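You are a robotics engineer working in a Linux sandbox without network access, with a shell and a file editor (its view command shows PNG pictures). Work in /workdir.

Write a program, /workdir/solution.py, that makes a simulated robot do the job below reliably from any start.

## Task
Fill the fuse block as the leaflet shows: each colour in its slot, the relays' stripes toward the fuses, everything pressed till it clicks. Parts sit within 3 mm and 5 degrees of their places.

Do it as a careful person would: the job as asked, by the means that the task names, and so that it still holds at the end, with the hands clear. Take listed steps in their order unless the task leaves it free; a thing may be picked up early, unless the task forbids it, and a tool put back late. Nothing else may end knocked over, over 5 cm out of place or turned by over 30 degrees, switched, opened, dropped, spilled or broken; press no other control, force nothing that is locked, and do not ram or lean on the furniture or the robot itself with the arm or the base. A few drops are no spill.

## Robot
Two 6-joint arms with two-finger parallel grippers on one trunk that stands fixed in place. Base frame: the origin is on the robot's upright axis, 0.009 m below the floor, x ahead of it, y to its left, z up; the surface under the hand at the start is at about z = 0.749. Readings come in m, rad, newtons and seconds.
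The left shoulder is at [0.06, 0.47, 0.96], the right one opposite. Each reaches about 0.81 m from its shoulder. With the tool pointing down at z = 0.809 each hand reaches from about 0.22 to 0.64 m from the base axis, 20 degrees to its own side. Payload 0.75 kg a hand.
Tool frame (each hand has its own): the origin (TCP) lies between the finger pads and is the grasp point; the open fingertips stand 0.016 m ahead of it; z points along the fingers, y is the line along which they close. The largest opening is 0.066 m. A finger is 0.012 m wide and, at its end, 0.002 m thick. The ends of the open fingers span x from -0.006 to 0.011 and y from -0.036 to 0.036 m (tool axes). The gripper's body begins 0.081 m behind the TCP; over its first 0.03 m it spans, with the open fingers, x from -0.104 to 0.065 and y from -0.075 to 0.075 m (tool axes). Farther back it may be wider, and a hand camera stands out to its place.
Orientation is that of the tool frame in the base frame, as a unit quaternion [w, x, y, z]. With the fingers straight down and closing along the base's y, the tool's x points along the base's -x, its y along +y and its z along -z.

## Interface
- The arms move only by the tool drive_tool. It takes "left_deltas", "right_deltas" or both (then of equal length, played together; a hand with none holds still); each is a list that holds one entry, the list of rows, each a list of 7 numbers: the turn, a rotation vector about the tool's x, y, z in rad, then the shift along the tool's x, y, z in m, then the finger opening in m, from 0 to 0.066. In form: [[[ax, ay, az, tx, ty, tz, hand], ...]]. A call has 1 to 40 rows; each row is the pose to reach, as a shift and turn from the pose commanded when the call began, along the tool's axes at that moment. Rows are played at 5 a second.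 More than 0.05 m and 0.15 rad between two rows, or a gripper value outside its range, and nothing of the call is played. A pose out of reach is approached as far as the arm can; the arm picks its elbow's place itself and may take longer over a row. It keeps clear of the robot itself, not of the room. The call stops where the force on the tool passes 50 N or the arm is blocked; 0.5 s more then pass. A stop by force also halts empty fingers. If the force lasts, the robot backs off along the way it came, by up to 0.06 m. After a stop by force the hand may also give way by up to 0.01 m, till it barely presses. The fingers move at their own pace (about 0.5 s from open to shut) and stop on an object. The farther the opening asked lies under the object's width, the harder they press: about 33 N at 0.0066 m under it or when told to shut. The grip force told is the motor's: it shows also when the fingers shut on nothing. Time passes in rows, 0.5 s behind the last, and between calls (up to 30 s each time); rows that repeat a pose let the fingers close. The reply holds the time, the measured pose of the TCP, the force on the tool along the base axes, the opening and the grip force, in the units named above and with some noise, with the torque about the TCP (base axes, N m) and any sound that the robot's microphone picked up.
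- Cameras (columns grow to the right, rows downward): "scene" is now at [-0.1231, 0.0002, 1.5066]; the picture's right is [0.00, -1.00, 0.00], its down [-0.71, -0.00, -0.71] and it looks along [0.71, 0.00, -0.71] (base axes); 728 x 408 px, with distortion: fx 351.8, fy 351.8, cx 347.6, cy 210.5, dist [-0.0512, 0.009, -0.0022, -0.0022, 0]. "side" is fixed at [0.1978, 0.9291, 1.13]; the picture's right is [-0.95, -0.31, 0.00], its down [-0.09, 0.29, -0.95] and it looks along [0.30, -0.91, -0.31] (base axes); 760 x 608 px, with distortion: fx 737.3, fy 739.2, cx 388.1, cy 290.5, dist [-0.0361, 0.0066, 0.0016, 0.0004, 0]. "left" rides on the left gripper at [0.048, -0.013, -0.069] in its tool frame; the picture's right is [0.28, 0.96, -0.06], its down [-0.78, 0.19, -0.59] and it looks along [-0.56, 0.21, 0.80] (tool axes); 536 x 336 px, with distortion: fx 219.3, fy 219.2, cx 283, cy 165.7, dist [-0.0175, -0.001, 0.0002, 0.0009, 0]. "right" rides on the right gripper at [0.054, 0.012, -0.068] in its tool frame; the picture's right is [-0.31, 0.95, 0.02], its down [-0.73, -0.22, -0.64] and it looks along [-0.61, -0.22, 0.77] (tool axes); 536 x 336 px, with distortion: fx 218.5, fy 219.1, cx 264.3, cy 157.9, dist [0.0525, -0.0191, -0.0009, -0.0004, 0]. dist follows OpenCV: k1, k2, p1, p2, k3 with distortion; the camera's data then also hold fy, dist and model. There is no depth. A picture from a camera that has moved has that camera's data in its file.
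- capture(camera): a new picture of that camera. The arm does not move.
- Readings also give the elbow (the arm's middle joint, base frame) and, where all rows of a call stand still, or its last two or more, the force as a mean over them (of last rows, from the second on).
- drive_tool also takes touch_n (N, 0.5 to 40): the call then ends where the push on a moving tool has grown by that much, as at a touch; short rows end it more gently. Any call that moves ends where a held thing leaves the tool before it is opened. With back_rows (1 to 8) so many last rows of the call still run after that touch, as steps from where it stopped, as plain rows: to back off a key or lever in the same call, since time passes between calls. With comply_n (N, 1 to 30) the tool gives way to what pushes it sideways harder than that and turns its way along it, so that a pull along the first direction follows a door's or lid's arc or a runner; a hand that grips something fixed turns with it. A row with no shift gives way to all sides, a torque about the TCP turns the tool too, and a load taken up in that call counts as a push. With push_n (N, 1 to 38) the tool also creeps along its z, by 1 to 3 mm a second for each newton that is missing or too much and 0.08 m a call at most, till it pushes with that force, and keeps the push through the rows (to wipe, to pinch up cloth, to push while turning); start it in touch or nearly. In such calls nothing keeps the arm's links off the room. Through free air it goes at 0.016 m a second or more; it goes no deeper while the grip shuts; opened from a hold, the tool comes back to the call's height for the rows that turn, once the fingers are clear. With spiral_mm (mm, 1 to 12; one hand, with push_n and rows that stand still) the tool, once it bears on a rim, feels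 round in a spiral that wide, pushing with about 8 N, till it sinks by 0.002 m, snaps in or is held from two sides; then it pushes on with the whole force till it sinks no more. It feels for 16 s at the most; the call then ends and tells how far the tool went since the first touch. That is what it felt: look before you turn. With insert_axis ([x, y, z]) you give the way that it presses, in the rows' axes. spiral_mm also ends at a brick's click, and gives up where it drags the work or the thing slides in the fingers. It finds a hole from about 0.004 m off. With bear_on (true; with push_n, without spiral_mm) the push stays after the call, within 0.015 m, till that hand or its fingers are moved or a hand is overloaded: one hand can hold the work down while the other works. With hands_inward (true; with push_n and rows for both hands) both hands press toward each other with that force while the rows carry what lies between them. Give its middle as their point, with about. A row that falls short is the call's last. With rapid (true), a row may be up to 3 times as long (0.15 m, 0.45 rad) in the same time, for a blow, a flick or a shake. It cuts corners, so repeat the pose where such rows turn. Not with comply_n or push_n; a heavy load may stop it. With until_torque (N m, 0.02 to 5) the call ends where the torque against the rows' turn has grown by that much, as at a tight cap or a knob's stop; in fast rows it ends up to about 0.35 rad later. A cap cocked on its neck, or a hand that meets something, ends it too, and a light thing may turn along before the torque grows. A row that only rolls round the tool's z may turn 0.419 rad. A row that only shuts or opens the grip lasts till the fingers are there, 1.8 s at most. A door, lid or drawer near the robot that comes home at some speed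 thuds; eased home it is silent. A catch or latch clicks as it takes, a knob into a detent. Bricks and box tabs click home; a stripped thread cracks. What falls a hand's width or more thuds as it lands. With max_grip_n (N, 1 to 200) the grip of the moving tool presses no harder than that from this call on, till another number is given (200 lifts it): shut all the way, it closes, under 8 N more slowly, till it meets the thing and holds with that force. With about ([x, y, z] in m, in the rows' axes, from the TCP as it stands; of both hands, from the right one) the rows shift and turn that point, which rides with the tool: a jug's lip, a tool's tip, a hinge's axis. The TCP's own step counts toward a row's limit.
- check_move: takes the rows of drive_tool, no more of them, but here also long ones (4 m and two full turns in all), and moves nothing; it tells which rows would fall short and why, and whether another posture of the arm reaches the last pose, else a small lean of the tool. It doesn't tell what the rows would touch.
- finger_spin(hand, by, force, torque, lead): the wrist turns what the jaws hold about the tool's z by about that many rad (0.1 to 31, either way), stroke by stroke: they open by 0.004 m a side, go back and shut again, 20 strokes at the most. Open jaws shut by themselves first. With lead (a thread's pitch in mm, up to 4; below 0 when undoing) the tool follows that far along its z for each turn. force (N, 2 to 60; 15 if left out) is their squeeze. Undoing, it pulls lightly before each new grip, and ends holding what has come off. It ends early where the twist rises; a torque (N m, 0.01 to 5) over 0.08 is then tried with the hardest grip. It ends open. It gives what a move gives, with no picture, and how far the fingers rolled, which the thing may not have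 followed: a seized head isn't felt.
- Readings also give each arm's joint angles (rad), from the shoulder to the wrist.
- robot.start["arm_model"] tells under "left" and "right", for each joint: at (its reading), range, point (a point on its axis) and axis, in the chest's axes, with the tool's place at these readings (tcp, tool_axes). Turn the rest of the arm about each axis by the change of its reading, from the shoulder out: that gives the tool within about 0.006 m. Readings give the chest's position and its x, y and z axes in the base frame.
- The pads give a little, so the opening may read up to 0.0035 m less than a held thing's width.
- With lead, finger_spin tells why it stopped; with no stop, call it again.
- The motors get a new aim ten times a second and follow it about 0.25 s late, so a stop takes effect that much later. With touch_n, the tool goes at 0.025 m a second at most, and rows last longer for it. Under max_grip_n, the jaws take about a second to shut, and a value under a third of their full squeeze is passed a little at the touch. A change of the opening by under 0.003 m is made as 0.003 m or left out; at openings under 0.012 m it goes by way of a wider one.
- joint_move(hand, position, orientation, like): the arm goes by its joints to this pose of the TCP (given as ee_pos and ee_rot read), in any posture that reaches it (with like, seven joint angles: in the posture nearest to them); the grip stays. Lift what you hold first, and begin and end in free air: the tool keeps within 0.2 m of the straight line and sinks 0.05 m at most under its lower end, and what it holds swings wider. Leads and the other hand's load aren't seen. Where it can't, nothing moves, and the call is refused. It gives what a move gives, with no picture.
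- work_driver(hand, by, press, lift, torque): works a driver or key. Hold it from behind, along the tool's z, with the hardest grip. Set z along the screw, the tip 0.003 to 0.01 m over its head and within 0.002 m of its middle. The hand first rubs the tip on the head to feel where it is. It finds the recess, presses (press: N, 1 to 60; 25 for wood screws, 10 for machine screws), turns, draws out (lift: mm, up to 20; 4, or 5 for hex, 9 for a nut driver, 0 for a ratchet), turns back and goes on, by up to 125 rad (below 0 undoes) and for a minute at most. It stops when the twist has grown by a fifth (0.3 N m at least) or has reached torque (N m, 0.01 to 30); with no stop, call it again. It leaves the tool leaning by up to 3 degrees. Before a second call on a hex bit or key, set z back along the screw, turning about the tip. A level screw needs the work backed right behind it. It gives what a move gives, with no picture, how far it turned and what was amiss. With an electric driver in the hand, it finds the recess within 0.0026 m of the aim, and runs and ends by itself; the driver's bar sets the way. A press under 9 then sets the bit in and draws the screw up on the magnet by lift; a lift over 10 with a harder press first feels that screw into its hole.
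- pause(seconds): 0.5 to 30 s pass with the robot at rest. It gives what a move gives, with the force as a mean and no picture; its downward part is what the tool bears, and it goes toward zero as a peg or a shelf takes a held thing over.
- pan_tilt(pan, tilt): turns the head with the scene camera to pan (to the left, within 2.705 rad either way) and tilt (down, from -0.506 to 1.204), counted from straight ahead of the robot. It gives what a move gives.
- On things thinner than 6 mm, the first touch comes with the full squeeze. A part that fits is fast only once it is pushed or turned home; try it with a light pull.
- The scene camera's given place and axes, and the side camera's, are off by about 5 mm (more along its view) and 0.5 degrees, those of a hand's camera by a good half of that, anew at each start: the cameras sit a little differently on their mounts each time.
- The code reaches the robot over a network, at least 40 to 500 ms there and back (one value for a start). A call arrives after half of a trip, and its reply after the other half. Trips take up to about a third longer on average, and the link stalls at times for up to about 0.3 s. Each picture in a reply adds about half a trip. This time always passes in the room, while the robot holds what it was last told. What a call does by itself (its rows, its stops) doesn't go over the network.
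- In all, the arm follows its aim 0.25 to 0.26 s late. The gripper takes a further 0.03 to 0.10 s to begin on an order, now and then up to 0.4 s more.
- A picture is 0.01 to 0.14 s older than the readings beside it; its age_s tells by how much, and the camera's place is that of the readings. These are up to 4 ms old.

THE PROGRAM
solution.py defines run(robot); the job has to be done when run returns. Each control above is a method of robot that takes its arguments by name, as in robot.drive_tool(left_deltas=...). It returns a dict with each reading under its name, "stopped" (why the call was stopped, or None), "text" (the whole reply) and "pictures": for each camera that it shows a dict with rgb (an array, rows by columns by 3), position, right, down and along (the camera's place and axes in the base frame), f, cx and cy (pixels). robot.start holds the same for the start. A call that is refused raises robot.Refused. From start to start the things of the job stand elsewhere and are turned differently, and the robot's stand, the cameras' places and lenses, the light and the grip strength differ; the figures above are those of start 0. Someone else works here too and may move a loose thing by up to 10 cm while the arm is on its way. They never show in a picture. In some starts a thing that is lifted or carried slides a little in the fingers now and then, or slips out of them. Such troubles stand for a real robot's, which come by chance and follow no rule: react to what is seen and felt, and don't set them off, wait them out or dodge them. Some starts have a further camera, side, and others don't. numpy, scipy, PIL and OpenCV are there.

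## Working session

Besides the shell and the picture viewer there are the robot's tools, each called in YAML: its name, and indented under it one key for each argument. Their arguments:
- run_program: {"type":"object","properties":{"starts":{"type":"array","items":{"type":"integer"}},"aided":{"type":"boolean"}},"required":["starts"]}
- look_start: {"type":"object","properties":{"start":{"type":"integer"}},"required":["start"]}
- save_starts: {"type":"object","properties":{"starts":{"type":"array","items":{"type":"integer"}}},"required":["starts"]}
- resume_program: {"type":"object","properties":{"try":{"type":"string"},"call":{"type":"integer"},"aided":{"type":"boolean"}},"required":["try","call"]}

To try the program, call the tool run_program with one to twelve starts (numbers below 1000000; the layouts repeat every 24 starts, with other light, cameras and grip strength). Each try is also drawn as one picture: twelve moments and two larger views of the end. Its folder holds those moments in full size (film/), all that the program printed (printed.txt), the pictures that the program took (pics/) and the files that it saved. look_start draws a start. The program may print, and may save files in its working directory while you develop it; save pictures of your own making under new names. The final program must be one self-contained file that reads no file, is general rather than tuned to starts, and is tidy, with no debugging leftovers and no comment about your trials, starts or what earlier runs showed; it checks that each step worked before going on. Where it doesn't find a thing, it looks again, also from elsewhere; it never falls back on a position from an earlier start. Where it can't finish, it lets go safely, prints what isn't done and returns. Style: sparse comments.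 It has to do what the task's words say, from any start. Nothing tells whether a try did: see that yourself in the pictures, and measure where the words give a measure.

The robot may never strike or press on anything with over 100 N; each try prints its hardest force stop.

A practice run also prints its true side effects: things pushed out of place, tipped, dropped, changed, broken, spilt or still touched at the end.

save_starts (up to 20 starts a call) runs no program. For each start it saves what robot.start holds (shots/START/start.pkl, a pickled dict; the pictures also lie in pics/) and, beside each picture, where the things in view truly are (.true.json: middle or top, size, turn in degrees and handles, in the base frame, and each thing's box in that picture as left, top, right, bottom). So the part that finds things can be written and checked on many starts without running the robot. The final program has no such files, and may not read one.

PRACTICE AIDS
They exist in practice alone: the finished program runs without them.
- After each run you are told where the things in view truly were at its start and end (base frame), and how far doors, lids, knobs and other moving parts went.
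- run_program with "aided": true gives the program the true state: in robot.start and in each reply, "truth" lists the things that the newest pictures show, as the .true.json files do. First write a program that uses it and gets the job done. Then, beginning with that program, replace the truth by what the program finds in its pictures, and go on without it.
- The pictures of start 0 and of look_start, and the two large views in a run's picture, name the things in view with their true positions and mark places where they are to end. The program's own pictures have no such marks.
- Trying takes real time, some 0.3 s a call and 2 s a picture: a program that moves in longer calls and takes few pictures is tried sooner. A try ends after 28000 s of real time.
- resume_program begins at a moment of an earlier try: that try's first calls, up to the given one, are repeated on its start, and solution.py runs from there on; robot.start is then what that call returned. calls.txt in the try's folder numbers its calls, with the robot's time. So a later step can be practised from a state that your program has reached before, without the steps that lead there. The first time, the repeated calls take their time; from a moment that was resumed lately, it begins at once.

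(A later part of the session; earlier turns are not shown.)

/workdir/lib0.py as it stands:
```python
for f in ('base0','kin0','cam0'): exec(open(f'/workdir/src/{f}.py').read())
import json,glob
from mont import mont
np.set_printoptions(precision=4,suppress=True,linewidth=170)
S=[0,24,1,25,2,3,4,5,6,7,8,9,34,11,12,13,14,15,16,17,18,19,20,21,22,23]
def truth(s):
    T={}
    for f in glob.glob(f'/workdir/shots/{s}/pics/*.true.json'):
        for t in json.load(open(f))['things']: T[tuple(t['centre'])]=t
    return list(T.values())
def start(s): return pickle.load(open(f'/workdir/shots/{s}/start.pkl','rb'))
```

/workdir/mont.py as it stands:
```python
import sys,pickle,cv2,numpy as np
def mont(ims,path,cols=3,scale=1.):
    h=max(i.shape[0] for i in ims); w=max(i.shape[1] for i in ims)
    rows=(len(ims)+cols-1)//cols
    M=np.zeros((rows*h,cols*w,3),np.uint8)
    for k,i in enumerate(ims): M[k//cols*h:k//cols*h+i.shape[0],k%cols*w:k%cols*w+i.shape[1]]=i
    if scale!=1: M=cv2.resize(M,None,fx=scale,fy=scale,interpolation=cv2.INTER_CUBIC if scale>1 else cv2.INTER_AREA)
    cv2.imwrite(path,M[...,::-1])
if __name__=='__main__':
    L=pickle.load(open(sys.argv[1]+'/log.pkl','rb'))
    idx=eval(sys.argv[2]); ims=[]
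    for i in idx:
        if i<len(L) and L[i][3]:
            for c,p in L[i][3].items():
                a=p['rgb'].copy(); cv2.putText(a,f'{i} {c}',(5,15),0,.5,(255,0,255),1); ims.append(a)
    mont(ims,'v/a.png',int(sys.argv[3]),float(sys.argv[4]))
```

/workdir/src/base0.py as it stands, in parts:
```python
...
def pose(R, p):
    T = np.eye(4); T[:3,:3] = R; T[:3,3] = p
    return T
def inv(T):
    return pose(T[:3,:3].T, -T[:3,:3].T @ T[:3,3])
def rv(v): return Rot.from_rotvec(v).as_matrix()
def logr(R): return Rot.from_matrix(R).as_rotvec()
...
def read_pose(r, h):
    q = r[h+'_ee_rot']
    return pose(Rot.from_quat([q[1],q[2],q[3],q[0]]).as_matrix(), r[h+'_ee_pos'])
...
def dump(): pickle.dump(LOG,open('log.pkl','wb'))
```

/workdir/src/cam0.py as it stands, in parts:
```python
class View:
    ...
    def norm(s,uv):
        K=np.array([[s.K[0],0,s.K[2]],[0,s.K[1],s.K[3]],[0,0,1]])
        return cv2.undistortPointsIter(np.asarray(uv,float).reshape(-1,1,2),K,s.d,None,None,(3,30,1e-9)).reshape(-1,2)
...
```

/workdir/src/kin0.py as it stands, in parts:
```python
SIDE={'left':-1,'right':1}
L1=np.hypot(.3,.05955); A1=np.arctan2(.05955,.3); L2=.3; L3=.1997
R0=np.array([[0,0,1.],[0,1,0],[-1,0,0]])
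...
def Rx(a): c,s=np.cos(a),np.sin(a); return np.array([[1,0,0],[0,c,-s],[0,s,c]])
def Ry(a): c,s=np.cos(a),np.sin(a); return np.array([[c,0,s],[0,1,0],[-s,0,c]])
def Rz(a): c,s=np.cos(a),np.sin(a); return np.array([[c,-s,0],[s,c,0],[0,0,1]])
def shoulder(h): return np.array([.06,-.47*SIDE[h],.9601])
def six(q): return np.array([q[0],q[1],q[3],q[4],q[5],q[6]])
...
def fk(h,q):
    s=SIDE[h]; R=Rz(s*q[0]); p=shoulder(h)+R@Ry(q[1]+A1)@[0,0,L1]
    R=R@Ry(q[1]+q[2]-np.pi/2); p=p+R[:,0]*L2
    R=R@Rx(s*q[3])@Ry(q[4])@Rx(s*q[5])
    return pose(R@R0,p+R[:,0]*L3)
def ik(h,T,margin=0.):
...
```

```bash
cd /workdir; cat > src/trk0.py <<'E'
from PIL import Image, ImageDraw, ImageFont
PITCH=.045; ROWS=[.040,-.005,-.040]; TOP=(.1385,.0655)
RES=.00025
LAB=[['FAN','HORN','PUMP','START','LAMPS','FLASH'],['60A','30A','40A','20A','50A','30A'],['20A','50A','20A','60A','40A',None]]
LW={'FAN':.0176,'HORN':.0256,'PUMP':.0260,'START':.0292,'LAMPS':.0290,'FLASH':.0284}
def word(text,w,h):
    f=ImageFont.load_default(60); im=Image.new('L',(300,90)); ImageDraw.Draw(im).text((10,5),text,255,f,stroke_width=2)
    return cv2.resize(np.array(im.crop(im.getbbox())),(w,h),interpolation=cv2.INTER_AREA)/255.
def make_print(ROWS=ROWS):
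    X,Y=np.meshgrid(np.arange(-.15,.15,RES),np.arange(-.075,.075,RES))
    A=np.full(X.shape,.40,np.float32); patches=[]
    def rect(x,y,w,h,g):
        a=np.clip((w/2-abs(X-x))/RES+.5,0,1)*np.clip((h/2-abs(Y-y))/RES+.5,0,1); A[:]=A*(1-a)+g*a
    for r,y in enumerate(ROWS):
        for c in range(6):
            x=(c-2.5)*PITCH; t=LAB[r][c]
            if t is None: continue
            w,h=(.0313,.0313) if r==0 else (.0323,.0123)
            rect(x,y,w,h,.7); rect(x,y,w-.0012,h-.0012,.56)
            sl=[(-.0079,0,.0094,.0022),(.0079,0,.0094,.0022)] if r else [(-.0059,0,.0022,.0072),(.0059,0,.0022,.0072)] if c==5 else [(0,.0087,.0072,.0022),(-.0083,.001,.0022,.0072),(.0083,.001,.0022,.0072),(0,-.0079,.0022,.0072)]
            for a,b,sw,sh in sl: rect(x+a,y+b,sw+.002,sh+.002,.62); rect(x+a,y+b,sw,sh,.25)
            patches.append((x,y,w/2+.003,h/2+.0015))
            tw=LW.get(t,.0156); ty=y-h/2-.0055; th=.0062
            m=word(t,round(tw/RES),round(th/RES))[::-1]
            i=round((ty+.075)/RES-(m.shape[0]-1)/2); j=round((x+.15)/RES-(m.shape[1]-1)/2)
            A[i:i+m.shape[0],j:j+m.shape[1]]+=.42*m
            patches.append((x,ty-.0003,tw/2+.003,.0048))
    return A,np.array(patches)
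PRINT,PATCH=make_print()
_r={}
def rays(v,k):
    key=(tuple(v.K),k)
    if key not in _r:
        h,w=v.rgb.shape[:2]; u=np.stack(np.meshgrid((np.arange(w*k)+.5)/k-.5,(np.arange(h*k)+.5)/k-.5),-1)
        n=v.norm(u).reshape(h*k,w*k,2); _r[key]=np.dstack([n,np.ones(n.shape[:2])]).astype(np.float32)
    return _r[key]
def se3(x): return pose(rv(x[3:]),x[:3])
def lg(T): return np.r_[T[:3,3],logr(T[:3,:3])]
def render(v,T):
    d=rays(v,2)@T[:3,:3].T.astype(np.float32); t=-T[2,3]/np.minimum(d[...,2],-1e-3)
    a=cv2.remap(cv2.GaussianBlur(PRINT,(0,0),max(.5,T[2,3]/v.K[0]/RES/4)),((T[0,3]+t*d[...,0]+.15)/RES).astype(np.float32),((T[1,3]+t*d[...,1]+.075)/RES).astype(np.float32),cv2.INTER_LINEAR,borderMode=cv2.BORDER_REPLICATE)
    return cv2.GaussianBlur(cv2.resize(a,v.rgb.shape[1::-1],interpolation=cv2.INTER_AREA),(0,0),.8)
def match(v,T,rad,thr=.7):
    g=cv2.GaussianBlur(v.rgb.astype(np.float32).mean(2),(0,0),.5); syn=render(v,T); H,W=g.shape; out=[]
    g=cv2.copyMakeBorder(g,rad,rad,rad,rad,cv2.BORDER_REPLICATE)
    for k,(x,y,a,b) in enumerate(PATCH):
        Q=np.array([[x-a,y-b,0],[x+a,y-b,0],[x+a,y+b,0],[x-a,y+b,0]])
        if ((Q-T[:3,3])@T[:3,2]).min()<.01: continue
        q=v.px(Q,T); m=np.zeros((H,W),np.uint8); cv2.fillConvexPoly(m,np.round(q*16).astype(np.int32),1,shift=4)
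        m[:3]=m[-3:]=0; m[:,:3]=m[:,-3:]=0
        if m.sum()<max(50,.5*cv2.contourArea(q.astype(np.float32))): continue
        j,i,w,h=cv2.boundingRect(m)
        c=np.nan_to_num(cv2.matchTemplate(g[i:i+h+2*rad,j:j+w+2*rad],syn[i:i+h,j:j+w],cv2.TM_CCOEFF_NORMED,mask=m[i:i+h,j:j+w].astype(np.float32)),posinf=0,neginf=0)
        p,r=np.unravel_index(c.argmax(),c.shape)
        if c[p,r]<thr or min(p,r)==0 or max(p,r)==2*rad: continue
        n=c[p-1:p+2,r-1:r+2].astype(float); xy=(n[2,2]+n[0,0]-n[0,2]-n[2,0])/4
        Hs=-np.array([[n[1,0]+n[1,2]-2*n[1,1],xy],[xy,n[0,1]+n[2,1]-2*n[1,1]]])
        if np.linalg.eigvalsh(Hs)[0]<1e-3: continue
        sub=np.clip(np.linalg.solve(Hs,[(n[1,2]-n[1,0])/2,(n[2,1]-n[0,1])/2]),-1,1)
        out.append((k,*(v.px([x,y,0],T)+[r-rad,p-rad]+sub),c[p,r]))
    return np.array(out).reshape(-1,4)
from scipy.optimize import least_squares
def track(v,T0,rads=(24,6,3,3)):
    T=T0
    for rad in rads:
        M=match(v,T,rad,.6 if rad>10 else .75)
        if len(M)<4: return None,M,None
        P=np.c_[PATCH[M[:,0].astype(int),:2],np.zeros(len(M))]; w=np.where(M[:,0]%2,.6,1)[:,None]
        if rad>10:
            d=M[:,1:3]-v.px(P,T); n=np.linalg.norm(d[:,None]-d,axis=2)<8; k=n[n.sum(1).argmax()]; M,P,w=M[k],P[k],w[k]
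        f=lambda x: np.r_[((v.px(P,T@se3(x))-M[:,1:3])*w).ravel()/.25,lg(inv(T0)@T@se3(x))/[.03,.03,.03,.15,.15,.15]]
        s=least_squares(f,np.zeros(6),loss='cauchy',f_scale=rad/2,x_scale=[.001]*3+[.01]*3); T=T@se3(s.x)
    return T,M,s
E
echo "exec(open('/workdir/src/trk0.py').read())" >> lib0.py
cat > t4.py <<'E'
from lib0 import *
OBS=[]
for run in ['004_start0','005_start1','005_start34','005_start14','005_start19']:
    L=pickle.load(open(f'runs/{run}/log.pkl','rb')); b=None
    for i,l in enumerate(L):
        for t in l[2].get('truth',[]):
            if t['name']=='fuse block': b=t
        if not l[3]: continue
        h=list(l[3])[0]
        if h not in SIDE: continue
        v=View(l[3][h]); F=pose(Rz(np.radians(b['yaw'])),[*b['centre'][:2],b['foot_top_z'][0]+.049])
        if np.linalg.norm((v.T-F)[:2,3])>.25: continue
        t=time.time(); T,M,s=track(v,inv(F)@v.T)
        if T is None or len(M)<8: continue
        C=inv(read_pose(l[2],h))@v.T
        E=lg(inv(read_pose(l[2],h))@F@T@inv(C))
        print(run,i,h,len(M),'rms %.2f'%(np.sqrt(np.median(s.fun[:-6]**2))*.25),(E[:3]*1e3).round(1),np.degrees(E[3:]).round(1),six(l[2][h+'_joint angles']).round(1),'%.1f'%(time.time()-t))
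        OBS.append((run,i,h,F,T,M,l[2],l[3][h],l[4][h]))
pickle.dump(OBS,open('obs.pkl','wb'))
cv2.imwrite('v/a.png',PRINT[::-1]*255)
E
python3 t4.py
```

```text
004_start0 13 left 30 rms 0.28 [-2.3 -2.7  3.8] [1.4 1.7 2.7] [ 0.9  0.5  1.3 -0.3  1.1  1. ] 0.5
004_start0 15 left 28 rms 0.30 [-0.4 -2.1  4.2] [0.4 1.5 1.9] [ 1.   0.6  1.6 -1.   0.8  1.7] 0.3
004_start0 17 left 21 rms 0.27 [-2.1  0.7  4.3] [ 1.  -0.4  1.6] [ 0.8  0.6  1.6 -0.   0.2  0. ] 0.3
004_start0 19 left 22 rms 0.17 [-0.7  1.1  5.3] [-0.6 -1.6  2.2] [ 0.5  0.7  1.4  0.9  0.9 -1.6] 0.2
004_start0 21 left 21 rms 0.18 [-2.2 -0.3  5.4] [-0.5 -1.9  2.4] [ 0.5  0.7  1.3  0.6  0.9 -1.3] 0.2
004_start0 27 left 23 rms 0.17 [ 2.3 -4.   7. ] [-1.8 -1.7  1.7] [ 0.9  0.5  1.3 -0.6  0.9 -2.1] 0.3
004_start0 29 left 24 rms 0.26 [-0.2 -2.   6. ] [-1.3 -0.9  1.7] [ 0.9  0.5  1.6 -0.8  0.6 -1.9] 0.3
004_start0 31 left 19 rms 0.25 [-1.1 -0.9  5. ] [-0.8 -0.2  1.6] [ 0.8  0.6  1.7 -1.   0.5 -1.7] 0.3
004_start0 33 left 14 rms 0.20 [-1.2 -1.2  4.8] [-1.2 -0.5  1.7] [ 0.9  0.8  1.4 -1.   0.6 -1.7] 0.3
004_start0 35 left 18 rms 0.27 [ 0.4 -2.7  6.4] [-2.  -1.8  1.3] [ 0.9  0.7  1.3 -0.8  0.7 -1.9] 0.3
004_start0 37 left 27 rms 0.23 [ 0.7 -3.8  2.1] [0.3 1.4 2.6] [0.5 0.6 1.3 0.7 1.  1.8] 0.3
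004_start0 39 left 15 rms 0.21 [ 1.2 -3.6  2.3] [1.  1.3 2.8] [0.5 0.7 1.4 0.8 0.9 1.6] 0.3
004_start0 41 left 17 rms 0.18 [-0.8 -2.1  4.7] [1.2 2.  2.2] [0.3 0.6 1.6 0.8 0.7 1.7] 0.2
004_start0 43 left 12 rms 0.18 [ 0.4 -1.9  3.3] [1.5 1.7 2.2] [0.3 0.7 1.6 0.9 0.7 1.5] 0.2
004_start0 58 right 21 rms 0.17 [-4.2 -7.4  5.9] [-2.2  3.8 -1.5] [ 1.   0.6  1.2 -0.3  1.2  1. ] 0.4
004_start0 60 right 18 rms 0.20 [ -0.9 -12.8   8. ] [ 0.4  4.2 -0.7] [ 1.1  0.7  1.3 -0.9  0.9  1.6] 0.2
004_start0 62 right 25 rms 0.26 [ -2.3 -15.3   1.3] [-0.4  0.4  0.9] [ 0.8  0.6  1.5 -0.1  0.2  0.2] 0.3
004_start0 64 right 18 rms 0.15 [ -4.1 -12.3  -3.8] [ 0.9 -3.2 -0.5] [ 0.6  0.7  1.4  0.9  0.8 -1.6] 0.2
004_start0 68 right 24 rms 0.18 [-6.3  6.5  6.7] [ 1.1 -2.4 -0.5] [ 1.   0.6  1.2 -0.6  0.9 -2.1] 0.3
004_start0 70 right 24 rms 0.34 [-7.2  9.   7.2] [ 0.5 -1.9  0.3] [ 1.   0.7  1.3 -0.7  0.8 -1.9] 0.3
004_start0 72 right 20 rms 0.29 [-7.1  9.5  7.1] [ 0.3 -1.1  0.7] [ 0.9  0.7  1.4 -0.8  0.6 -1.9] 0.3
004_start0 92 right 19 rms 0.17 [-4.3  4.5 11.3] [ 1.2 -3.2 -0.8] [ 1.1  0.3  1.7 -0.6  1.  -1.8] 0.2
004_start0 94 right 13 rms 0.17 [ -0.4 -12.5   8.2] [ 0.1  3.9 -0.7] [ 1.   0.8  1.2 -0.9  0.9  1.5] 0.2
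004_start0 103 right 11 rms 0.13 [ -0.6 -12.    8.3] [ 0.3  3.9 -0.6] [ 1.   0.8  1.2 -0.9  0.9  1.5] 0.2
004_start0 110 right 11 rms 0.13 [ -0.4 -12.1   8.3] [ 0.3  3.9 -0.7] [ 1.   0.8  1.2 -0.9  0.9  1.5] 0.2
004_start0 117 right 11 rms 0.14 [ -0.6 -11.9   8.3] [ 0.3  4.  -0.7] [ 1.   0.8  1.2 -0.8  0.9  1.5] 0.2
004_start0 124 right 13 rms 0.17 [ -0.5 -12.6   8.3] [ 0.   3.8 -0.8] [ 1.   0.8  1.2 -0.9  0.9  1.5] 0.2
004_start0 131 right 13 rms 0.19 [ -0.2 -12.3   8.2] [-0.1  3.7 -0.8] [ 1.   0.8  1.2 -0.8  0.9  1.5] 0.2
004_start0 138 right 13 rms 0.20 [ -0.2 -12.3   8.5] [ 0.   3.7 -0.8] [ 1.   0.8  1.2 -0.9  0.9  1.5] 0.2
004_start0 140 right 13 rms 0.21 [ -0.4 -12.6   8.3] [-0.   3.7 -0.8] [ 1.   0.8  1.2 -0.9  0.9  1.5] 0.2
004_start0 143 right 13 rms 0.20 [ -0.5 -12.4   8.2] [ 0.1  3.8 -0.8] [ 1.   0.8  1.2 -0.9  0.9  1.5] 0.2
005_start1 9 left 24 rms 0.18 [ 1.8 -3.5 -0.1] [-1.1 -0.5  3.6] [ 0.9  0.3  1.8 -0.3  0.9  1.1] 0.4
005_start1 11 left 15 rms 0.14 [ 4.1 -8.6 -1.1] [-0.2 -0.3  3.9] [ 1.   0.4  1.9 -1.1  0.7  1.8] 0.2
005_start1 13 left 23 rms 0.22 [ 5.4 -5.5  3.3] [0.5 1.2 4.3] [ 0.8  0.5  1.9 -0.2  0.1  0.2] 0.2
005_start1 15 left 27 rms 0.20 [ 7.  -0.1  7.5] [0.8 1.7 3.6] [ 0.5  0.6  1.5  0.6  0.9 -1.4] 0.3
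005_start1 19 left 25 rms 0.21 [6.4 4.6 4. ] [-0.6  1.1  4. ] [ 0.9  0.4  1.7 -0.7  0.6 -2. ] 0.3
005_start1 21 left 23 rms 0.22 [6.7 6.1 2.9] [-0.9  0.8  4.2] [ 0.9  0.5  1.8 -0.9  0.5 -1.8] 0.3
005_start1 23 left 31 rms 0.26 [4.3 4.4 5.5] [ 0.9 -0.8  4.6] [0.6 0.6 1.5 0.7 0.7 1.9] 0.3
005_start1 25 left 16 rms 0.19 [ 4.6 -0.8  5.5] [ 0.3 -1.8  3.2] [0.6 0.7 1.3 0.4 1.2 1.7] 0.2
005_start1 50 right 25 rms 0.24 [-0.4 -6.6  7. ] [ 0.3  1.1 -0.1] [ 1.   0.4  1.5 -0.3  1.   1.1] 0.4
005_start1 54 right 23 rms 0.13 [ 5.6 -7.   4.6] [0.4 1.1 0.2] [ 0.9  0.6  1.7 -0.4  0.2  0.5] 0.3
005_start1 56 right 21 rms 0.16 [4.4 1.2 2.2] [-0.4  0.  -0. ] [ 0.6  0.7  1.4  0.5  0.9 -1.2] 0.2
005_start1 60 right 24 rms 0.17 [-2.2  4.7  2.4] [-1.5  1.1  0.5] [ 1.   0.5  1.5 -0.7  0.7 -2. ] 0.2
005_start1 62 right 25 rms 0.21 [1.2 4.3 2.8] [-1.8  1.   0.4] [ 1.   0.6  1.6 -0.8  0.6 -1.8] 0.3
005_start1 64 right 32 rms 0.17 [-0.3 -3.6  0.3] [ 0.3 -0.2 -0.3] [0.7 0.7 1.3 0.6 0.7 2. ] 0.3
005_start1 66 right 17 rms 0.18 [ 1.  -7.2  0.3] [-0.7 -0.7 -0.6] [0.7 0.8 1.  0.4 1.3 1.8] 0.2
005_start34 9 left 22 rms 0.26 [-2.  11.3  6. ] [ 0.   4.3 -2.2] [ 1.   0.8  0.9 -0.3  1.3  1. ] 0.4
005_start34 15 left 27 rms 0.19 [ 7.3  4.1 -3.9] [ 2.5 -1.9 -2.9] [ 0.7  1.1  0.6  0.4  1.2 -1. ] 0.3
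005_start34 19 left 26 rms 0.23 [ -5.5 -13.6   9.1] [-0.1 -2.4 -3.5] [ 1.   0.9  0.9 -0.5  1.  -2.2] 0.3
005_start34 21 left 22 rms 0.26 [ -3.2 -15.4   8.6] [ 0.5 -2.4 -3.9] [ 1.   0.9  1.  -0.6  0.8 -2.1] 0.3
005_start34 23 left 26 rms 0.20 [-5.4 -5.8 -6. ] [-2.3  0.9 -3. ] [0.8 1.1 0.5 0.4 1.  2.4] 0.3
005_start34 45 left 8 rms 0.12 [-5.  -6.8 -2.7] [-1.5  0.3 -4.2] [0.6 1.  0.9 0.3 0.7 2.6] 0.2
005_start34 48 right 23 rms 0.14 [-2.1 -1.2  4.9] [-0.2  1.   0.7] [ 0.7  0.2  1.9 -0.3  0.8  0.8] 0.4
005_start34 50 right 13 rms 0.10 [ 1.  -0.7  4.3] [-0.6  1.   0.7] [ 0.7  0.3  2.  -1.3  0.5  1.8] 0.2
005_start34 52 right 33 rms 0.27 [ 2.8 -1.   3.8] [-0.3  1.1  1.5] [ 0.6  0.4  1.9  1.2  0.2 -1.4] 0.3
005_start34 54 right 25 rms 0.22 [ 3.1 -0.9  6.6] [-0.2 -0.   1.4] [ 0.3  0.6  1.5  0.6  1.  -1.5] 0.3
005_start34 58 right 25 rms 0.23 [0.2 2.8 6.7] [ 0.9 -0.1  1.4] [ 0.7  0.3  1.8 -0.6  0.5 -2.3] 0.3
005_start34 60 right 28 rms 0.26 [-0.5  1.   5.5] [0.6 0.4 1.4] [ 0.7  0.4  1.9 -0.9  0.3 -1.9] 0.3
005_start34 62 right 29 rms 0.28 [-1.   1.5  4.3] [0.1 0.2 1.5] [0.4 0.6 1.5 0.8 0.8 1.7] 0.3
005_start34 64 right 14 rms 0.16 [4.2 4.1 4.3] [ 1.6 -2.1  2.2] [0.4 0.7 1.2 0.4 1.3 1.5] 0.2
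005_start34 70 right 15 rms 0.17 [-0.7 -0.9  9. ] [0.9 0.4 1.6] [0.2 0.4 2.1 1.2 0.2 1.6] 0.2
005_start14 9 left 30 rms 0.18 [ -2.5 -10.3   1.2] [ 1.7 -0.9  0.3] [ 0.9  0.9  0.8 -0.3  1.3  0.9] 0.4
005_start14 11 left 16 rms 0.16 [  0.1 -14.1  -3.4] [2.3 0.1 0.3] [ 0.9  0.9  1.1 -0.8  0.9  1.3] 0.2
005_start14 13 left 27 rms 0.20 [ -4.  -11.1   0.7] [ 0.7 -1.2  0.3] [ 0.8  0.9  1.  -0.   0.5  0. ] 0.4
005_start14 17 left 27 rms 0.21 [-1.4  0.5  1.1] [-1.4  1.5 -0. ] [ 0.9  0.9  0.7 -0.5  1.  -2.4] 0.2
005_start14 19 left 28 rms 0.21 [-2.5  2.4  0.1] [-1.4  1.6  0. ] [ 0.9  1.   0.8 -0.5  0.8 -2.3] 0.3
005_start14 44 right 22 rms 0.18 [-7.9 -7.4  5.8] [0.7 3.1 3.4] [ 0.6  0.5  1.5 -0.3  0.9  0.8] 0.4
005_start14 48 right 27 rms 0.21 [-2.4 -3.8  5. ] [-2.6  1.8  4.4] [ 0.6  0.6  1.6  0.7  0.3 -0.8] 0.3
005_start14 50 right 27 rms 0.15 [-1.2 -1.1  0.4] [-2.7 -1.4  3.4] [ 0.4  0.9  1.   0.5  1.2 -1.4] 0.3
005_start14 54 right 23 rms 0.18 [-7.7 11.3  8.5] [-0.7 -2.4  4.4] [ 0.6  0.5  1.5 -0.5  0.6 -2.4] 0.2
005_start14 56 right 22 rms 0.22 [-6.2 12.1  7.7] [-1.5 -1.7  4.3] [ 0.6  0.6  1.6 -0.6  0.4 -2.2] 0.3
005_start14 58 right 29 rms 0.23 [-7.2  1.5 -1.4] [2.3 0.6 3.5] [0.4 0.8 1.1 0.7 1.  1.9] 0.3
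005_start14 60 right 13 rms 0.26 [-9.  -5.4 -1.2] [0.9 0.9 2.6] [0.4 1.1 0.5 0.3 1.6 1.6] 0.2
005_start14 66 right 27 rms 0.23 [-0.9 -2.8  8.3] [ 2.9 -0.   4.4] [0.3 0.4 1.9 1.1 0.2 1.8] 0.2
005_start19 9 left 20 rms 0.24 [-8.   2.6  5.7] [-1.7  1.   3.4] [ 0.7  0.2  2.  -0.3  0.8  0.8] 0.4
005_start19 11 left 10 rms 0.12 [-9.  -1.7  5.8] [-0.3  0.1  3.7] [ 0.7  0.3  2.1 -1.4  0.5  1.9] 0.2
005_start19 13 left 21 rms 0.19 [-2.2 -5.3  9. ] [2.9 0.8 3.3] [ 0.6  0.4  2.   1.5  0.2 -1.7] 0.3
005_start19 15 left 28 rms 0.15 [ 0.6 -1.2  8.5] [2.3 1.5 2.4] [ 0.3  0.6  1.6  0.6  1.  -1.6] 0.3
005_start19 19 left 26 rms 0.16 [-1.4 -2.3  9.3] [ 0.6 -0.7  3.4] [ 0.7  0.2  1.9 -0.6  0.4 -2.2] 0.3
005_start19 21 left 25 rms 0.24 [-0.7 -1.8  8.1] [ 0.5 -0.2  3.6] [ 0.7  0.4  2.  -1.   0.3 -1.8] 0.3
005_start19 23 left 25 rms 0.28 [-5.4  1.9  7.8] [-2.2 -1.6  2.5] [0.4 0.5 1.6 0.8 0.8 1.6] 0.3
005_start19 25 left 12 rms 0.21 [-11.2   1.4   6.1] [-0.9  1.6  2.6] [0.4 0.6 1.4 0.4 1.2 1.5] 0.2
005_start19 29 left 14 rms 0.23 [-1.3  9.3 12.5] [-2.5 -0.2  3.1] [0.1 0.3 2.1 1.5 0.2 1.4] 0.2
005_start19 33 left 12 rms 0.23 [-5.3  9.3 12. ] [-2.  -0.5  2.8] [0.3 0.5 1.9 1.1 0.3 1.8] 0.3
005_start19 50 right 27 rms 0.16 [ 1.4 10.4  5.7] [-1.3 -2.6  1.1] [ 1.   0.8  0.9 -0.3  1.3  1.1] 0.4
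005_start19 54 right 26 rms 0.21 [-2.1 14.3  6.3] [-0.6 -2.2  0.1] [ 0.9  0.9  1.1 -0.3  0.5  0.3] 0.3
005_start19 56 right 25 rms 0.18 [-1.8  4.9 13.4] [ 2.9 -0.   1.1] [ 0.7  1.1  0.6  0.4  1.2 -0.9] 0.3
005_start19 60 right 23 rms 0.15 [  0.1 -11.5   0.8] [0.8 2.5 0.8] [ 1.   0.9  0.8 -0.5  1.  -2.2] 0.3
005_start19 62 right 22 rms 0.29 [ -1.8 -13.1   1.9] [1.4 2.5 0.9] [ 1.   0.9  0.9 -0.6  0.9 -2.1] 0.3
005_start19 64 right 26 rms 0.26 [ 3.  -4.4 10.9] [-2.6 -0.2  0.8] [0.8 1.1 0.4 0.4 1.1 2.4] 0.3[ WARN:0@27.115] global loadsave.cpp:1063 imwrite_ Unsupported depth image for selected encoder is fallbacked to CV_8U.
```

```bash
cd /workdir; cat > t5.py <<'E'
from lib0 import *
from scipy.sparse import lil_matrix
OBS=[o for o in pickle.load(open('obs.pkl','rb')) if len(o[5])>=12]
V=[View(o[7]) for o in OBS]; n=len(OBS); NP=len(PATCH)
def res(x):
    D=x[:2*NP].reshape(-1,2); out=[]
    for k,(o,v) in enumerate(zip(OBS,V)):
        i=o[5][:,0].astype(int); P=np.c_[PATCH[i,:2]+D[i],np.zeros(len(i))]
        out.append((v.px(P,o[4]@se3(x[2*NP+6*k:2*NP+6*k+6]))-o[5][:,1:3]).ravel()/.15)
    return np.r_[np.concatenate(out),D.ravel()/.003]
m=sum(2*len(o[5]) for o in OBS); Sp=lil_matrix((m+2*NP,2*NP+6*n)); r=0
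for k,o in enumerate(OBS):
    for i in o[5][:,0].astype(int):
        Sp[r:r+2,2*i:2*i+2]=1; Sp[r:r+2,2*NP+6*k:2*NP+6*k+6]=1; r+=2
for i in range(2*NP): Sp[r+i,i]=1
s=least_squares(res,np.zeros(2*NP+6*n),jac_sparsity=Sp,loss='cauchy',f_scale=2,x_scale='jac',max_nfev=60)
print(np.sqrt(np.median(s.fun[:m]**2))*.15)
P=PATCH[:,:2]+s.x[:2*NP].reshape(-1,2); print(np.c_[P[::2],P[1::2]-P[::2]]*1e3)
pickle.dump([(o[0],o[1],o[2],o[3],o[4]@se3(s.x[2*NP+6*k:2*NP+6*k+6]),*o[5:]) for k,o in enumerate(OBS)],open('obs2.pkl','wb'))
E
python3 t5.py
cat > t6.py <<'E'
from lib0 import *
OBS=pickle.load(open('obs2.pkl','rb'))
def frames(h,q):
    s=SIDE[h]; R=Rz(s*q[0]); o=shoulder(h); e=o+R@Ry(q[1]+A1)@[0,0,L1]; ax=[np.array([0,0,s]),R[:,1],R[:,1]]
    R=R@Ry(q[1]+q[2]-np.pi/2); w=e+R[:,0]*L2; ax.append(s*R[:,0]); R=R@Rx(s*q[3]); ax.append(R[:,1]); R=R@Ry(q[4])@Rx(s*q[5]); ax.append(s*R[:,0])
    return np.array([o,o,e,w,w,w]),np.array(ax),R@R0
def torque(h,q):
    p,ax,R=frames(h,q); t=np.zeros(6)
    for m,c,k in [(1.156,p[1]+.68*(p[2]-p[1]),2),(.82,p[2]+.4*(p[3]-p[2]),3),(.6,p[2]+.87*(p[3]-p[2]),3),(.2,p[3]+.05*R[:,2],5),(.6,p[3]+.11*R[:,2]-.025*R[:,0],6)]:
        t[:k]+=np.einsum('ij,ij->i',np.cross(c-p[:k],[0,0,-9.81*m]),ax[:k])
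    return t
D=[]
for o in OBS:
    h=o[2]; T=read_pose(o[6],h); q0=six(o[6][h+'_joint angles']); v=View(o[7])
    D.append((o[0],h,q0,torque(h,q0),v.T,inv(T)@v.T,o[3],o[4],o[1]))
for scale in [1,1.02,.98]:
  for mode in ([0,1,2] if scale==1 else [2]):
    for run in sorted({d[0] for d in D}):
        dd=[d for d in D if d[0]==run]
        def res(x,raw=False):
            out=[]
            for _,h,q,t,Cw,C,F,T,_ in dd:
                a=x[4:28] if h=='left' else x[28:]
                dq=a[:6]+(mode>0)*a[12:18]*t+(mode>1)*a[18:24]*np.tanh(t/.05)
                T=T.copy(); T[:3,3]*=scale
                out.append(lg(inv(fk(h,q+dq)@inv(fk(h,q))@Cw@se3(a[6:12]))@F@se3(np.r_[x[:3],0,0,x[3]])@T))
            if raw: return np.array(out)
            pr=np.r_[[.02]*6,[.003]*3,[.005]*3,.01,.003,.005,.02,.02,.02,[.01]*6]
            return np.r_[(np.array(out)/([.0007]*3+[.004]*3)).ravel(),x/np.r_[.0005,.0005,.003,.005,pr,pr]]
        s=least_squares(res,np.zeros(52),x_scale='jac'); r=res(s.x,1)
        print(scale,mode,run,'cost %.0f'%s.cost,(r.std(0)*([1e3]*3+[57.3]*3)).round(2),s.x[:4])
        if mode==2 and scale==1:
            for a in (s.x[4:28],s.x[28:]): print('    ',(a*1e3).round(1).reshape(4,6).tolist())
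E
python3 t6.py
```

```text
0.13871953479940147
[[-112.0341   40.1493   -0.393   -20.7888]
 [ -67.2932   40.4284   -0.0974  -21.0082]
 [ -22.4707   40.5921    0.1987  -21.055 ]
 [  22.4651   40.5978   -0.0598  -21.2096]
 [  67.4055   40.3641    0.0359  -20.9666]
 [ 112.0273   40.1847    0.1199  -21.0016]
 [-112.1011   -5.2276   -0.4658  -11.5502]
 [ -67.3866   -5.191    -0.1931  -11.5826]
 [ -22.3863   -5.1211   -0.6288  -11.618 ]
 [  22.588    -5.1514   -0.1515  -11.5161]
 [  67.6091   -5.1947   -0.4911  -11.5982]
 [ 112.2553   -5.255    -0.2702  -11.5937]
 [-111.9276  -40.5301   -0.493   -11.5677]
 [ -67.3429  -40.596    -0.1714  -11.6458]
 [ -22.347   -40.6397   -0.5371  -11.6155]
 [  22.7405  -40.6464   -0.2832  -11.5773]
 [  67.6607  -40.6055   -0.6313  -11.5861]]
1 0 004_start0 cost 395 [1.16 2.43 1.03 0.52 0.4  0.23] [-0.0001 -0.0006  0.0028 -0.0053]
1 0 005_start1 cost 210 [1.6  1.72 1.32 0.5  0.52 0.29] [-0.0009  0.0002  0.0026  0.0032]
1 0 005_start14 cost 117 [1.26 1.06 1.09 0.34 0.42 0.29] [ 0.0003 -0.0005  0.0005 -0.0068]
1 0 005_start19 cost 260 [1.39 2.22 1.33 0.71 0.33 0.3 ] [-0.002   0.0003 -0.0006  0.0142]
1 0 005_start34 cost 251 [1.21 2.31 1.4  0.72 0.47 0.22] [ 0.0006 -0.0019 -0.0007 -0.0111]
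1 1 004_start0 cost 362 [1.14 2.21 1.05 0.48 0.38 0.28] [-0.0003 -0.0005  0.0027 -0.0052]
1 1 005_start1 cost 181 [1.45 1.73 0.87 0.44 0.4  0.42] [-0.0013  0.0001  0.0022  0.002 ]
1 1 005_start14 cost 100 [1.29 1.06 0.72 0.24 0.39 0.3 ] [-0.     -0.     -0.0002 -0.0076]
1 1 005_start19 cost 243 [1.36 2.1  1.18 0.71 0.31 0.31] [-0.0019  0.0005 -0.0008  0.014 ]
1 1 005_start34 cost 239 [1.14 2.19 1.27 0.73 0.45 0.19] [ 0.0004 -0.0016 -0.0007 -0.0121]
1 2 004_start0 cost 358 [1.15 2.19 1.06 0.48 0.37 0.26] [-0.0004 -0.0005  0.0026 -0.0053]
     [[-7.7, -36.3, 29.5, 29.6, -9.6, -63.5], [-1.7, -4.2, 5.6, -0.5, -0.3, 5.1], [-0.0, 2.7, -5.9, 2.2, 19.6, 2.0], [-0.0, -9.1, 7.4, 4.7, -2.0, 10.0]]
     [[-26.8, 5.9, 10.4, 72.8, -6.7, -65.6], [-0.7, 2.6, 3.7, 7.8, 1.2, -4.7], [0.0, -1.5, -0.3, 2.7, -0.2, 1.3], [-0.0, 1.5, 2.6, -1.5, 0.6, 6.7]]
1 2 005_start1 cost 179 [1.44 1.75 0.88 0.43 0.38 0.41] [-0.0012  0.0001  0.0021  0.002 ]
     [[9.5, -2.8, -10.9, -28.3, 4.0, -37.1], [1.4, -3.8, -2.4, 4.6, 0.4, 2.8], [0.0, 1.0, 0.6, 7.2, 20.7, 0.0], [-0.0, -0.7, -2.7, 4.8, -0.5, 0.0]]
     [[-1.2, 19.5, 9.9, -7.0, 17.1, 1.7], [-2.2, -2.8, 4.8, 8.3, 4.2, 3.0], [-0.0, -3.4, -1.4, -2.0, 16.5, 1.9], [0.0, 4.9, 2.5, 1.7, -2.2, 9.2]]
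1 2 005_start14 cost 96 [1.38 1.05 0.75 0.22 0.34 0.28] [-0.0001  0.0001 -0.0005 -0.0074]
     [[5.3, -20.9, -1.6, -4.6, -39.7, 3.9], [-6.1, -1.1, 2.3, 5.4, -2.8, -1.6], [0.0, 0.9, 6.2, 3.3, 12.3, 0.8], [-0.0, -5.2, -0.4, 1.2, -9.6, 4.0]]
     [[-17.0, 18.3, -7.7, 28.5, 46.6, 39.8], [0.4, 2.4, 5.3, 0.8, -0.6, 2.4], [0.0, -0.4, -4.5, -4.5, 15.9, 1.0], [0.0, 4.6, -1.9, 3.6, 6.3, 5.1]]
1 2 005_start19 cost 242 [1.36 2.09 1.19 0.7  0.31 0.31] [-0.0019  0.0005 -0.0008  0.0138]
     [[-1.8, 19.6, 7.8, -21.0, 31.1, -25.2], [0.9, 1.6, 4.1, 7.6, -0.5, 1.7], [-0.0, -0.1, -7.2, -3.3, -3.4, 0.5], [-0.0, 4.9, 2.0, -0.4, -3.0, 2.4]]
     [[21.3, -1.1, -4.0, -38.5, -30.7, 40.1], [0.8, -4.0, 4.6, -0.7, 0.2, 3.1], [0.0, 0.5, 1.6, -0.9, -5.5, 1.2], [0.0, -0.3, -1.0, -0.0, -7.6, 5.9]]
1 2 005_start34 cost 237 [1.14 2.22 1.29 0.7  0.44 0.19] [ 0.0004 -0.0017 -0.0006 -0.0123]
     [[-31.5, -24.5, -4.9, 65.7, 10.3, -14.2], [0.8, -0.2, 2.6, 5.4, 4.5, 3.8], [0.0, 1.9, 3.4, -9.2, 34.0, 1.1], [0.0, -6.1, -1.2, 2.3, 2.7, 5.4]]
     [[1.4, -4.6, 27.6, -5.0, -2.6, 36.5], [0.9, -3.2, 2.5, 4.2, -4.8, -1.2], [0.0, 0.5, -6.4, -10.2, 23.3, -1.1], [-0.0, -1.2, 6.9, 3.1, -2.0, -5.3]]
1.02 2 004_start0 cost 362 [1.08 2.13 1.14 0.5  0.38 0.28] [-0.0002 -0.0001  0.0027 -0.0046]
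1.02 2 005_start1 cost 173 [1.31 1.74 0.9  0.43 0.37 0.42] [-0.0013  0.      0.0014  0.0023]
1.02 2 005_start14 cost 95 [1.24 1.13 0.52 0.24 0.36 0.3 ] [-0.0002  0.0004 -0.0005 -0.0091]
1.02 2 005_start19 cost 250 [0.98 2.3  1.32 0.7  0.33 0.31] [-0.0017  0.0011 -0.0014  0.0158]
1.02 2 005_start34 cost 247 [1.26 2.14 1.25 0.73 0.48 0.2 ] [ 0.0003 -0.0013 -0.0012 -0.0144]
0.98 2 004_start0 cost 419 [1.59 2.35 1.17 0.47 0.36 0.26] [-0.0005 -0.0008  0.0025 -0.006 ]
0.98 2 005_start1 cost 205 [1.69 1.85 1.06 0.43 0.4  0.41] [-0.0012  0.0001  0.0029  0.0017]
0.98 2 005_start14 cost 121 [1.77 1.07 1.16 0.21 0.31 0.27] [-0.     -0.0002 -0.0005 -0.0057]
0.98 2 005_start19 cost 278 [2.09 1.92 1.28 0.71 0.31 0.32] [-0.002  -0.0001 -0.0003  0.0119]
0.98 2 005_start34 cost 261 [1.54 2.32 1.49 0.69 0.42 0.19] [ 0.0005 -0.002  -0.0001 -0.0101]
```

```bash
cd /workdir; sed -n '/^def frames/,/^    return t/p' t6.py >> src/kin0.py; cat > t7.py <<'E'
from lib0 import *
D=[]
for run in ['004_start0','005_start1','005_start34','005_start14','005_start19']:
    L=pickle.load(open(f'runs/{run}/log.pkl','rb'))
    for h in SIDE:
        prev=None; rows=[]
        for i,l in enumerate(L):
            if not(l[0]=='joint_move' and l[1]['hand']==h or h+'_deltas' in l[1]): continue
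            q=six(l[2][h+'_joint angles']); qc=min(ik(h,l[4][h]),key=lambda a:abs(a-q).max())
            p,ax,R=frames(h,q); tcp=fk(h,q)[:3,3]; J=np.r_[np.cross(ax,tcp-p).T,ax.T]
            tau=J.T@np.r_[l[2][h+'_contact_force'],l[2][h+'_wrist_torque']]
            if prev is not None and abs(q[4])>.35: rows.append((q-qc,tau,torque(h,q),q-prev))
            prev=q
        A=np.array(rows); D.append(A); out=[]
        for j in range(6):
            e,tau,g,dq=A[:,:,j].T
            c=np.linalg.lstsq(np.c_[e,g],tau,rcond=None)[0]
            k=abs(dq)>.05; sg=-np.sign(dq); M=np.c_[g,sg,sg*abs(g)][k] if j in(1,) else np.c_[g,sg][k]
            b=np.linalg.lstsq(M,e[k],rcond=None)[0]
            print(run,h,j,'kp,g',c.round(2),'res %.2f'%np.std(tau-np.c_[e,g]@c),'| err mrad',(b*1e3).round(1),'res %.1f'%(np.std(e[k]-M@b)*1e3),'g',g.min().round(2),g.max().round(2),'tau',np.abs(tau[k]).mean().round(2)) if run in('004_start0','005_start14') or j==1 else 0
E
python3 t7.py
```

```text
004_start0 left 0 kp,g [12.34  0.  ] res 0.58 | err mrad [0.  1.3] res 3.1 g 0.0 0.0 tau 0.56
004_start0 left 1 kp,g [49.08 -0.08] res 0.78 | err mrad [2.  4.7 0.9] res 1.5 g 3.43 12.52 tau 0.81
004_start0 left 2 kp,g [163.6  -0.3] res 0.57 | err mrad [2.  9.6] res 2.5 g 2.16 5.2 tau 1.67
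004_start0 left 3 kp,g [-14.49   0.13] res 0.24 | err mrad [8.6 3.1] res 3.9 g -0.48 0.45 tau 0.23
004_start0 left 4 kp,g [-64.48   2.85] res 0.82 | err mrad [6.4 3.4] res 2.5 g -0.15 0.56 tau 0.63
004_start0 left 5 kp,g [ 5.32 -0.31] res 0.04 | err mrad [715.1   4.8] res 4.5 g -0.0 0.01 tau 0.04
004_start0 right 0 kp,g [-26.31   0.  ] res 0.73 | err mrad [0. 4.] res 1.9 g 0.0 0.0 tau 0.45
004_start0 right 1 kp,g [44.83 -0.06] res 0.71 | err mrad [1.9 6.6 0.7] res 1.2 g 6.58 12.36 tau 0.79
004_start0 right 2 kp,g [191.96  -0.31] res 0.63 | err mrad [2.1 9. ] res 2.2 g 3.3 4.95 tau 1.56
004_start0 right 3 kp,g [-31.19   0.6 ] res 0.22 | err mrad [10.1  1.8] res 4.2 g -0.46 0.5 tau 0.19
004_start0 right 4 kp,g [-133.46    4.75] res 0.99 | err mrad [7.6 2.9] res 2.8 g -0.03 0.37 tau 0.76
004_start0 right 5 kp,g [ 4.03 -5.33] res 0.04 | err mrad [77.5  4.7] res 3.9 g -0.01 0.01 tau 0.05
005_start1 left 1 kp,g [108.88  -0.09] res 0.62 | err mrad [2.  4.6 0.9] res 1.0 g 2.3 12.99 tau 0.81
005_start1 right 1 kp,g [61.3  -0.06] res 0.79 | err mrad [2.  4.4 0.9] res 0.9 g 2.29 12.19 tau 0.88
005_start34 left 1 kp,g [36.19 -0.03] res 0.80 | err mrad [1.9 7.5 0.6] res 2.0 g 2.33 13.76 tau 0.75
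005_start34 right 1 kp,g [24.12 -0.01] res 0.53 | err mrad [2.  8.  0.6] res 1.7 g 2.33 11.99 tau 0.51
005_start14 left 0 kp,g [5.86 0.  ] res 0.44 | err mrad [0.  3.1] res 2.7 g 0.0 0.0 tau 0.4
005_start14 left 1 kp,g [19.61 -0.02] res 0.75 | err mrad [1.9 6.  0.6] res 1.8 g 2.32 13.77 tau 0.51
005_start14 left 2 kp,g [164.45  -0.24] res 1.02 | err mrad [1.8 9.6] res 1.7 g 4.51 5.42 tau 1.77
005_start14 left 3 kp,g [-0.16 -0.37] res 0.15 | err mrad [5.6 5.5] res 4.6 g -0.11 0.46 tau 0.14
005_start14 left 4 kp,g [15.71  2.06] res 1.29 | err mrad [6.2 3.8] res 2.6 g 0.12 0.62 tau 1.34
005_start14 left 5 kp,g [3.04 4.39] res 0.05 | err mrad [1846.6    4.7] res 4.2 g -0.0 0.0 tau 0.04
005_start14 right 0 kp,g [81.56  0.  ] res 0.63 | err mrad [0.  3.4] res 2.1 g 0.0 0.0 tau 0.61
005_start14 right 1 kp,g [42.29 -0.03] res 0.88 | err mrad [2.1 4.9 0.9] res 1.6 g 2.29 13.39 tau 0.92
005_start14 right 2 kp,g [188.92  -0.3 ] res 0.59 | err mrad [2.1 8.6] res 1.7 g 4.32 4.97 tau 1.79
005_start14 right 3 kp,g [-3.84  0.11] res 0.17 | err mrad [19.   2.3] res 4.5 g -0.44 0.32 tau 0.15
005_start14 right 4 kp,g [-40.49   1.43] res 1.33 | err mrad [8.9 2.6] res 3.1 g -0.02 0.26 tau 1.18
005_start14 right 5 kp,g [6.02 9.94] res 0.04 | err mrad [-30.1   7.5] res 4.7 g -0.01 0.0 tau 0.08
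005_start19 left 1 kp,g [56.64 -0.03] res 0.52 | err mrad [2.  1.4 1.2] res 1.1 g 2.28 12.28 tau 0.57
005_start19 right 1 kp,g [58.6  -0.06] res 0.97 | err mrad [2.1 6.1 0.6] res 2.1 g 2.32 13.9 tau 0.65
```

```bash
cd /workdir; cat > t7.py <<'E'
from lib0 import *
for run in ['004_start0','005_start1','005_start34','005_start14','005_start19']:
    L=pickle.load(open(f'runs/{run}/log.pkl','rb'))
    rows=[]
    for h in SIDE:
        for i,l in enumerate(L):
            if not(l[0]=='joint_move' and l[1]['hand']==h or h+'_deltas' in l[1]): continue
            q=six(l[2][h+'_joint angles']); qc=min(ik(h,l[4][h]),key=lambda a:abs(a-q).max())
            p,ax,R=frames(h,q); tcp=fk(h,q)[:3,3]; J=np.r_[np.cross(ax,tcp-p).T,ax.T]
            rows.append((q-qc,J,torque(h,q),np.r_[l[2][h+'_contact_force'],l[2][h+'_wrist_torque']]))
    def res(x):
        o=[]
        for e,J,g,F in rows:
            tau=x[:6]*e-x[6]*g; W=np.diag([1,1,1,x[7],x[7],x[7]]); A=J.T@W
            o.append((W@np.linalg.solve(A.T@A+x[8]**2*np.eye(6),A.T@tau)-F)*[1,1,1,20,20,20])
        return np.ravel(o)
    s=least_squares(res,[100,200,200,70,40,10,.4,.1,.01],x_scale='jac'); print(run,s.x.round(3),s.fun.reshape(-1,6).std(0).round(2))
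E
python3 t7.py
```

```text
004_start0 [ 22.049 108.849 157.232  41.713  -6.171  69.973   0.169   0.      0.   ] [1.4  2.43 1.42 1.25 1.24 1.07]
005_start1 [ 68.638 109.42  151.946 108.55   51.421 110.826   0.168   0.022   0.076] [1.79 1.4  1.54 1.15 0.88 0.88]
005_start34 [ 89.503 101.805 129.968  98.812  55.429 100.911   0.16    0.     -0.   ] [2.18 2.17 1.66 1.14 1.16 1.  ]
005_start14 [ 54.774 116.982 154.609  96.602 106.755 113.142   0.183  -0.      0.   ] [2.54 1.97 1.64 1.15 1.3  1.13]
005_start19 [ 27.263 109.449 137.577  49.229 120.541  53.928   0.155  -0.      0.   ] [2.17 2.18 1.58 0.91 0.9  0.98]
```

```bash
cd /workdir; python3 - <<'E'
s=open('t7.py').read()
s=s[:s.index('    def res(x)')]+'''    def res(x):
        o=[]
        for e,J,g,F in rows:
            tau=x[:6]*e-x[6]*g; A=J[:3].T
            o.append(np.linalg.solve(A.T@A+x[7]**2*np.eye(3),A.T@tau)-F[:3])
        return np.ravel(o)
    s=least_squares(res,[100,200,200,70,40,10,.4,.01],x_scale='jac'); print(run,s.x.round(3),s.fun.reshape(-1,3).std(0).round(2))
    for j in range(3):
        t=np.array([J[:3,j]@F[:3] for e,J,g,F in rows]); M=np.array([[*e[:3],g[j],1] for e,J,g,F in rows]); c=np.linalg.lstsq(M,t,rcond=None)[0]; print('   ',j,c.round(2),np.std(t-M@c).round(2))
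'''
exec(s)
E
```

```text
004_start0 [  14.727  114.987  183.925 -102.901  -44.421   37.208    0.186    0.079] [1.53 2.39 1.38]
    0 [ 11.78  12.51 -33.99   0.    -0.04] 0.63
    1 [-3.15 74.43 85.91 -0.11 -0.77] 0.43
    2 [ -4.52  -4.12 179.43  -0.15  -0.59] 0.64
005_start1 [  84.136  117.152  164.241  101.896   14.098 1604.685    0.185    0.1  ] [1.8  1.44 1.56]
    0 [37.51 -9.64 18.08  0.    0.07] 0.4
    1 [15.37 91.91 72.99 -0.06 -1.3 ] 0.34
    2 [  0.13  -7.92 166.07   0.05  -1.3 ] 0.52
005_start34 [ 99.131 101.184 130.902  93.41   41.681 312.771   0.16    0.   ] [2.2  2.19 1.69]
    0 [42.94  0.81 13.9   0.   -0.07] 0.47
    1 [ 2.8  68.77 66.31 -0.07 -0.93] 0.49
    2 [-15.6  -28.17 142.44  -0.02  -0.73] 0.7
005_start14 [ 65.169 117.665 156.653  60.498  99.268  10.      0.186  -0.   ] [2.54 2.   1.68]
    0 [27.96 -6.48 16.83  0.    0.11] 0.45
    1 [24.24 80.52 70.53 -0.08 -0.99] 0.53
    2 [ 25.28 -25.08 147.3   -0.03  -0.49] 0.65
005_start19 [ 38.756 108.293 138.756 -21.731 117.524  10.      0.157   0.   ] [2.19 2.23 1.61]
    0 [23.25  5.9  20.41  0.   -0.15] 0.51
    1 [21.6  85.65 64.28 -0.05 -1.07] 0.45
    2 [ 12.03 -14.2  152.16   0.12  -1.2 ] 0.64
```

```bash
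cd /workdir; cat > t8.py <<'E'
from lib0 import *
L=pickle.load(open('runs/005_start19/log.pkl','rb'))
ims=[]
for h in SIDE:
    idx=[i for i,l in enumerate(L) if l[3] and h in l[3]][-3:]
    for i in idx:
        l=L[i]; v=View(l[3][h]); C=inv(read_pose(l[2],h))@v.T; w=l[2][h+'_gripper_width']; print(i,w)
        a=v.rgb.copy()
        a=(255*(a/255.)**.6).astype(np.uint8)
        for s in (1,-1):
            for x in (-.006,.006):
                for z in (.016,0): cv2.circle(a,tuple(np.round(v.px([x,s*w/2,z],C)).astype(int)),1,(255,0,0),-1)
        ims.append(a)
L=pickle.load(open('runs/004_start0/log.pkl','rb'))
for i,c in ((95,'side'),(141,'side'),(96,'scene')):
    l=L[i]; v=View(l[3][c]); T=read_pose(l[2],'right'); u=v.px(T[:3,3]-.06*T[:3,2]).astype(int); k=2 if c=='side' else 4
    a=v.rgb[u[1]-168//k:u[1]+168//k,u[0]-268//k:u[0]+268//k]; ims.append(cv2.resize((255*(a/255.)**.6).astype(np.uint8),None,fx=k,fy=k,interpolation=cv2.INTER_CUBIC))
mont(ims,'v/a.png',3)
E
python3 t8.py
```

```text
43 0.0661
45 0.03
47 0.0
76 0.0661
78 0.03
80 0.0
```

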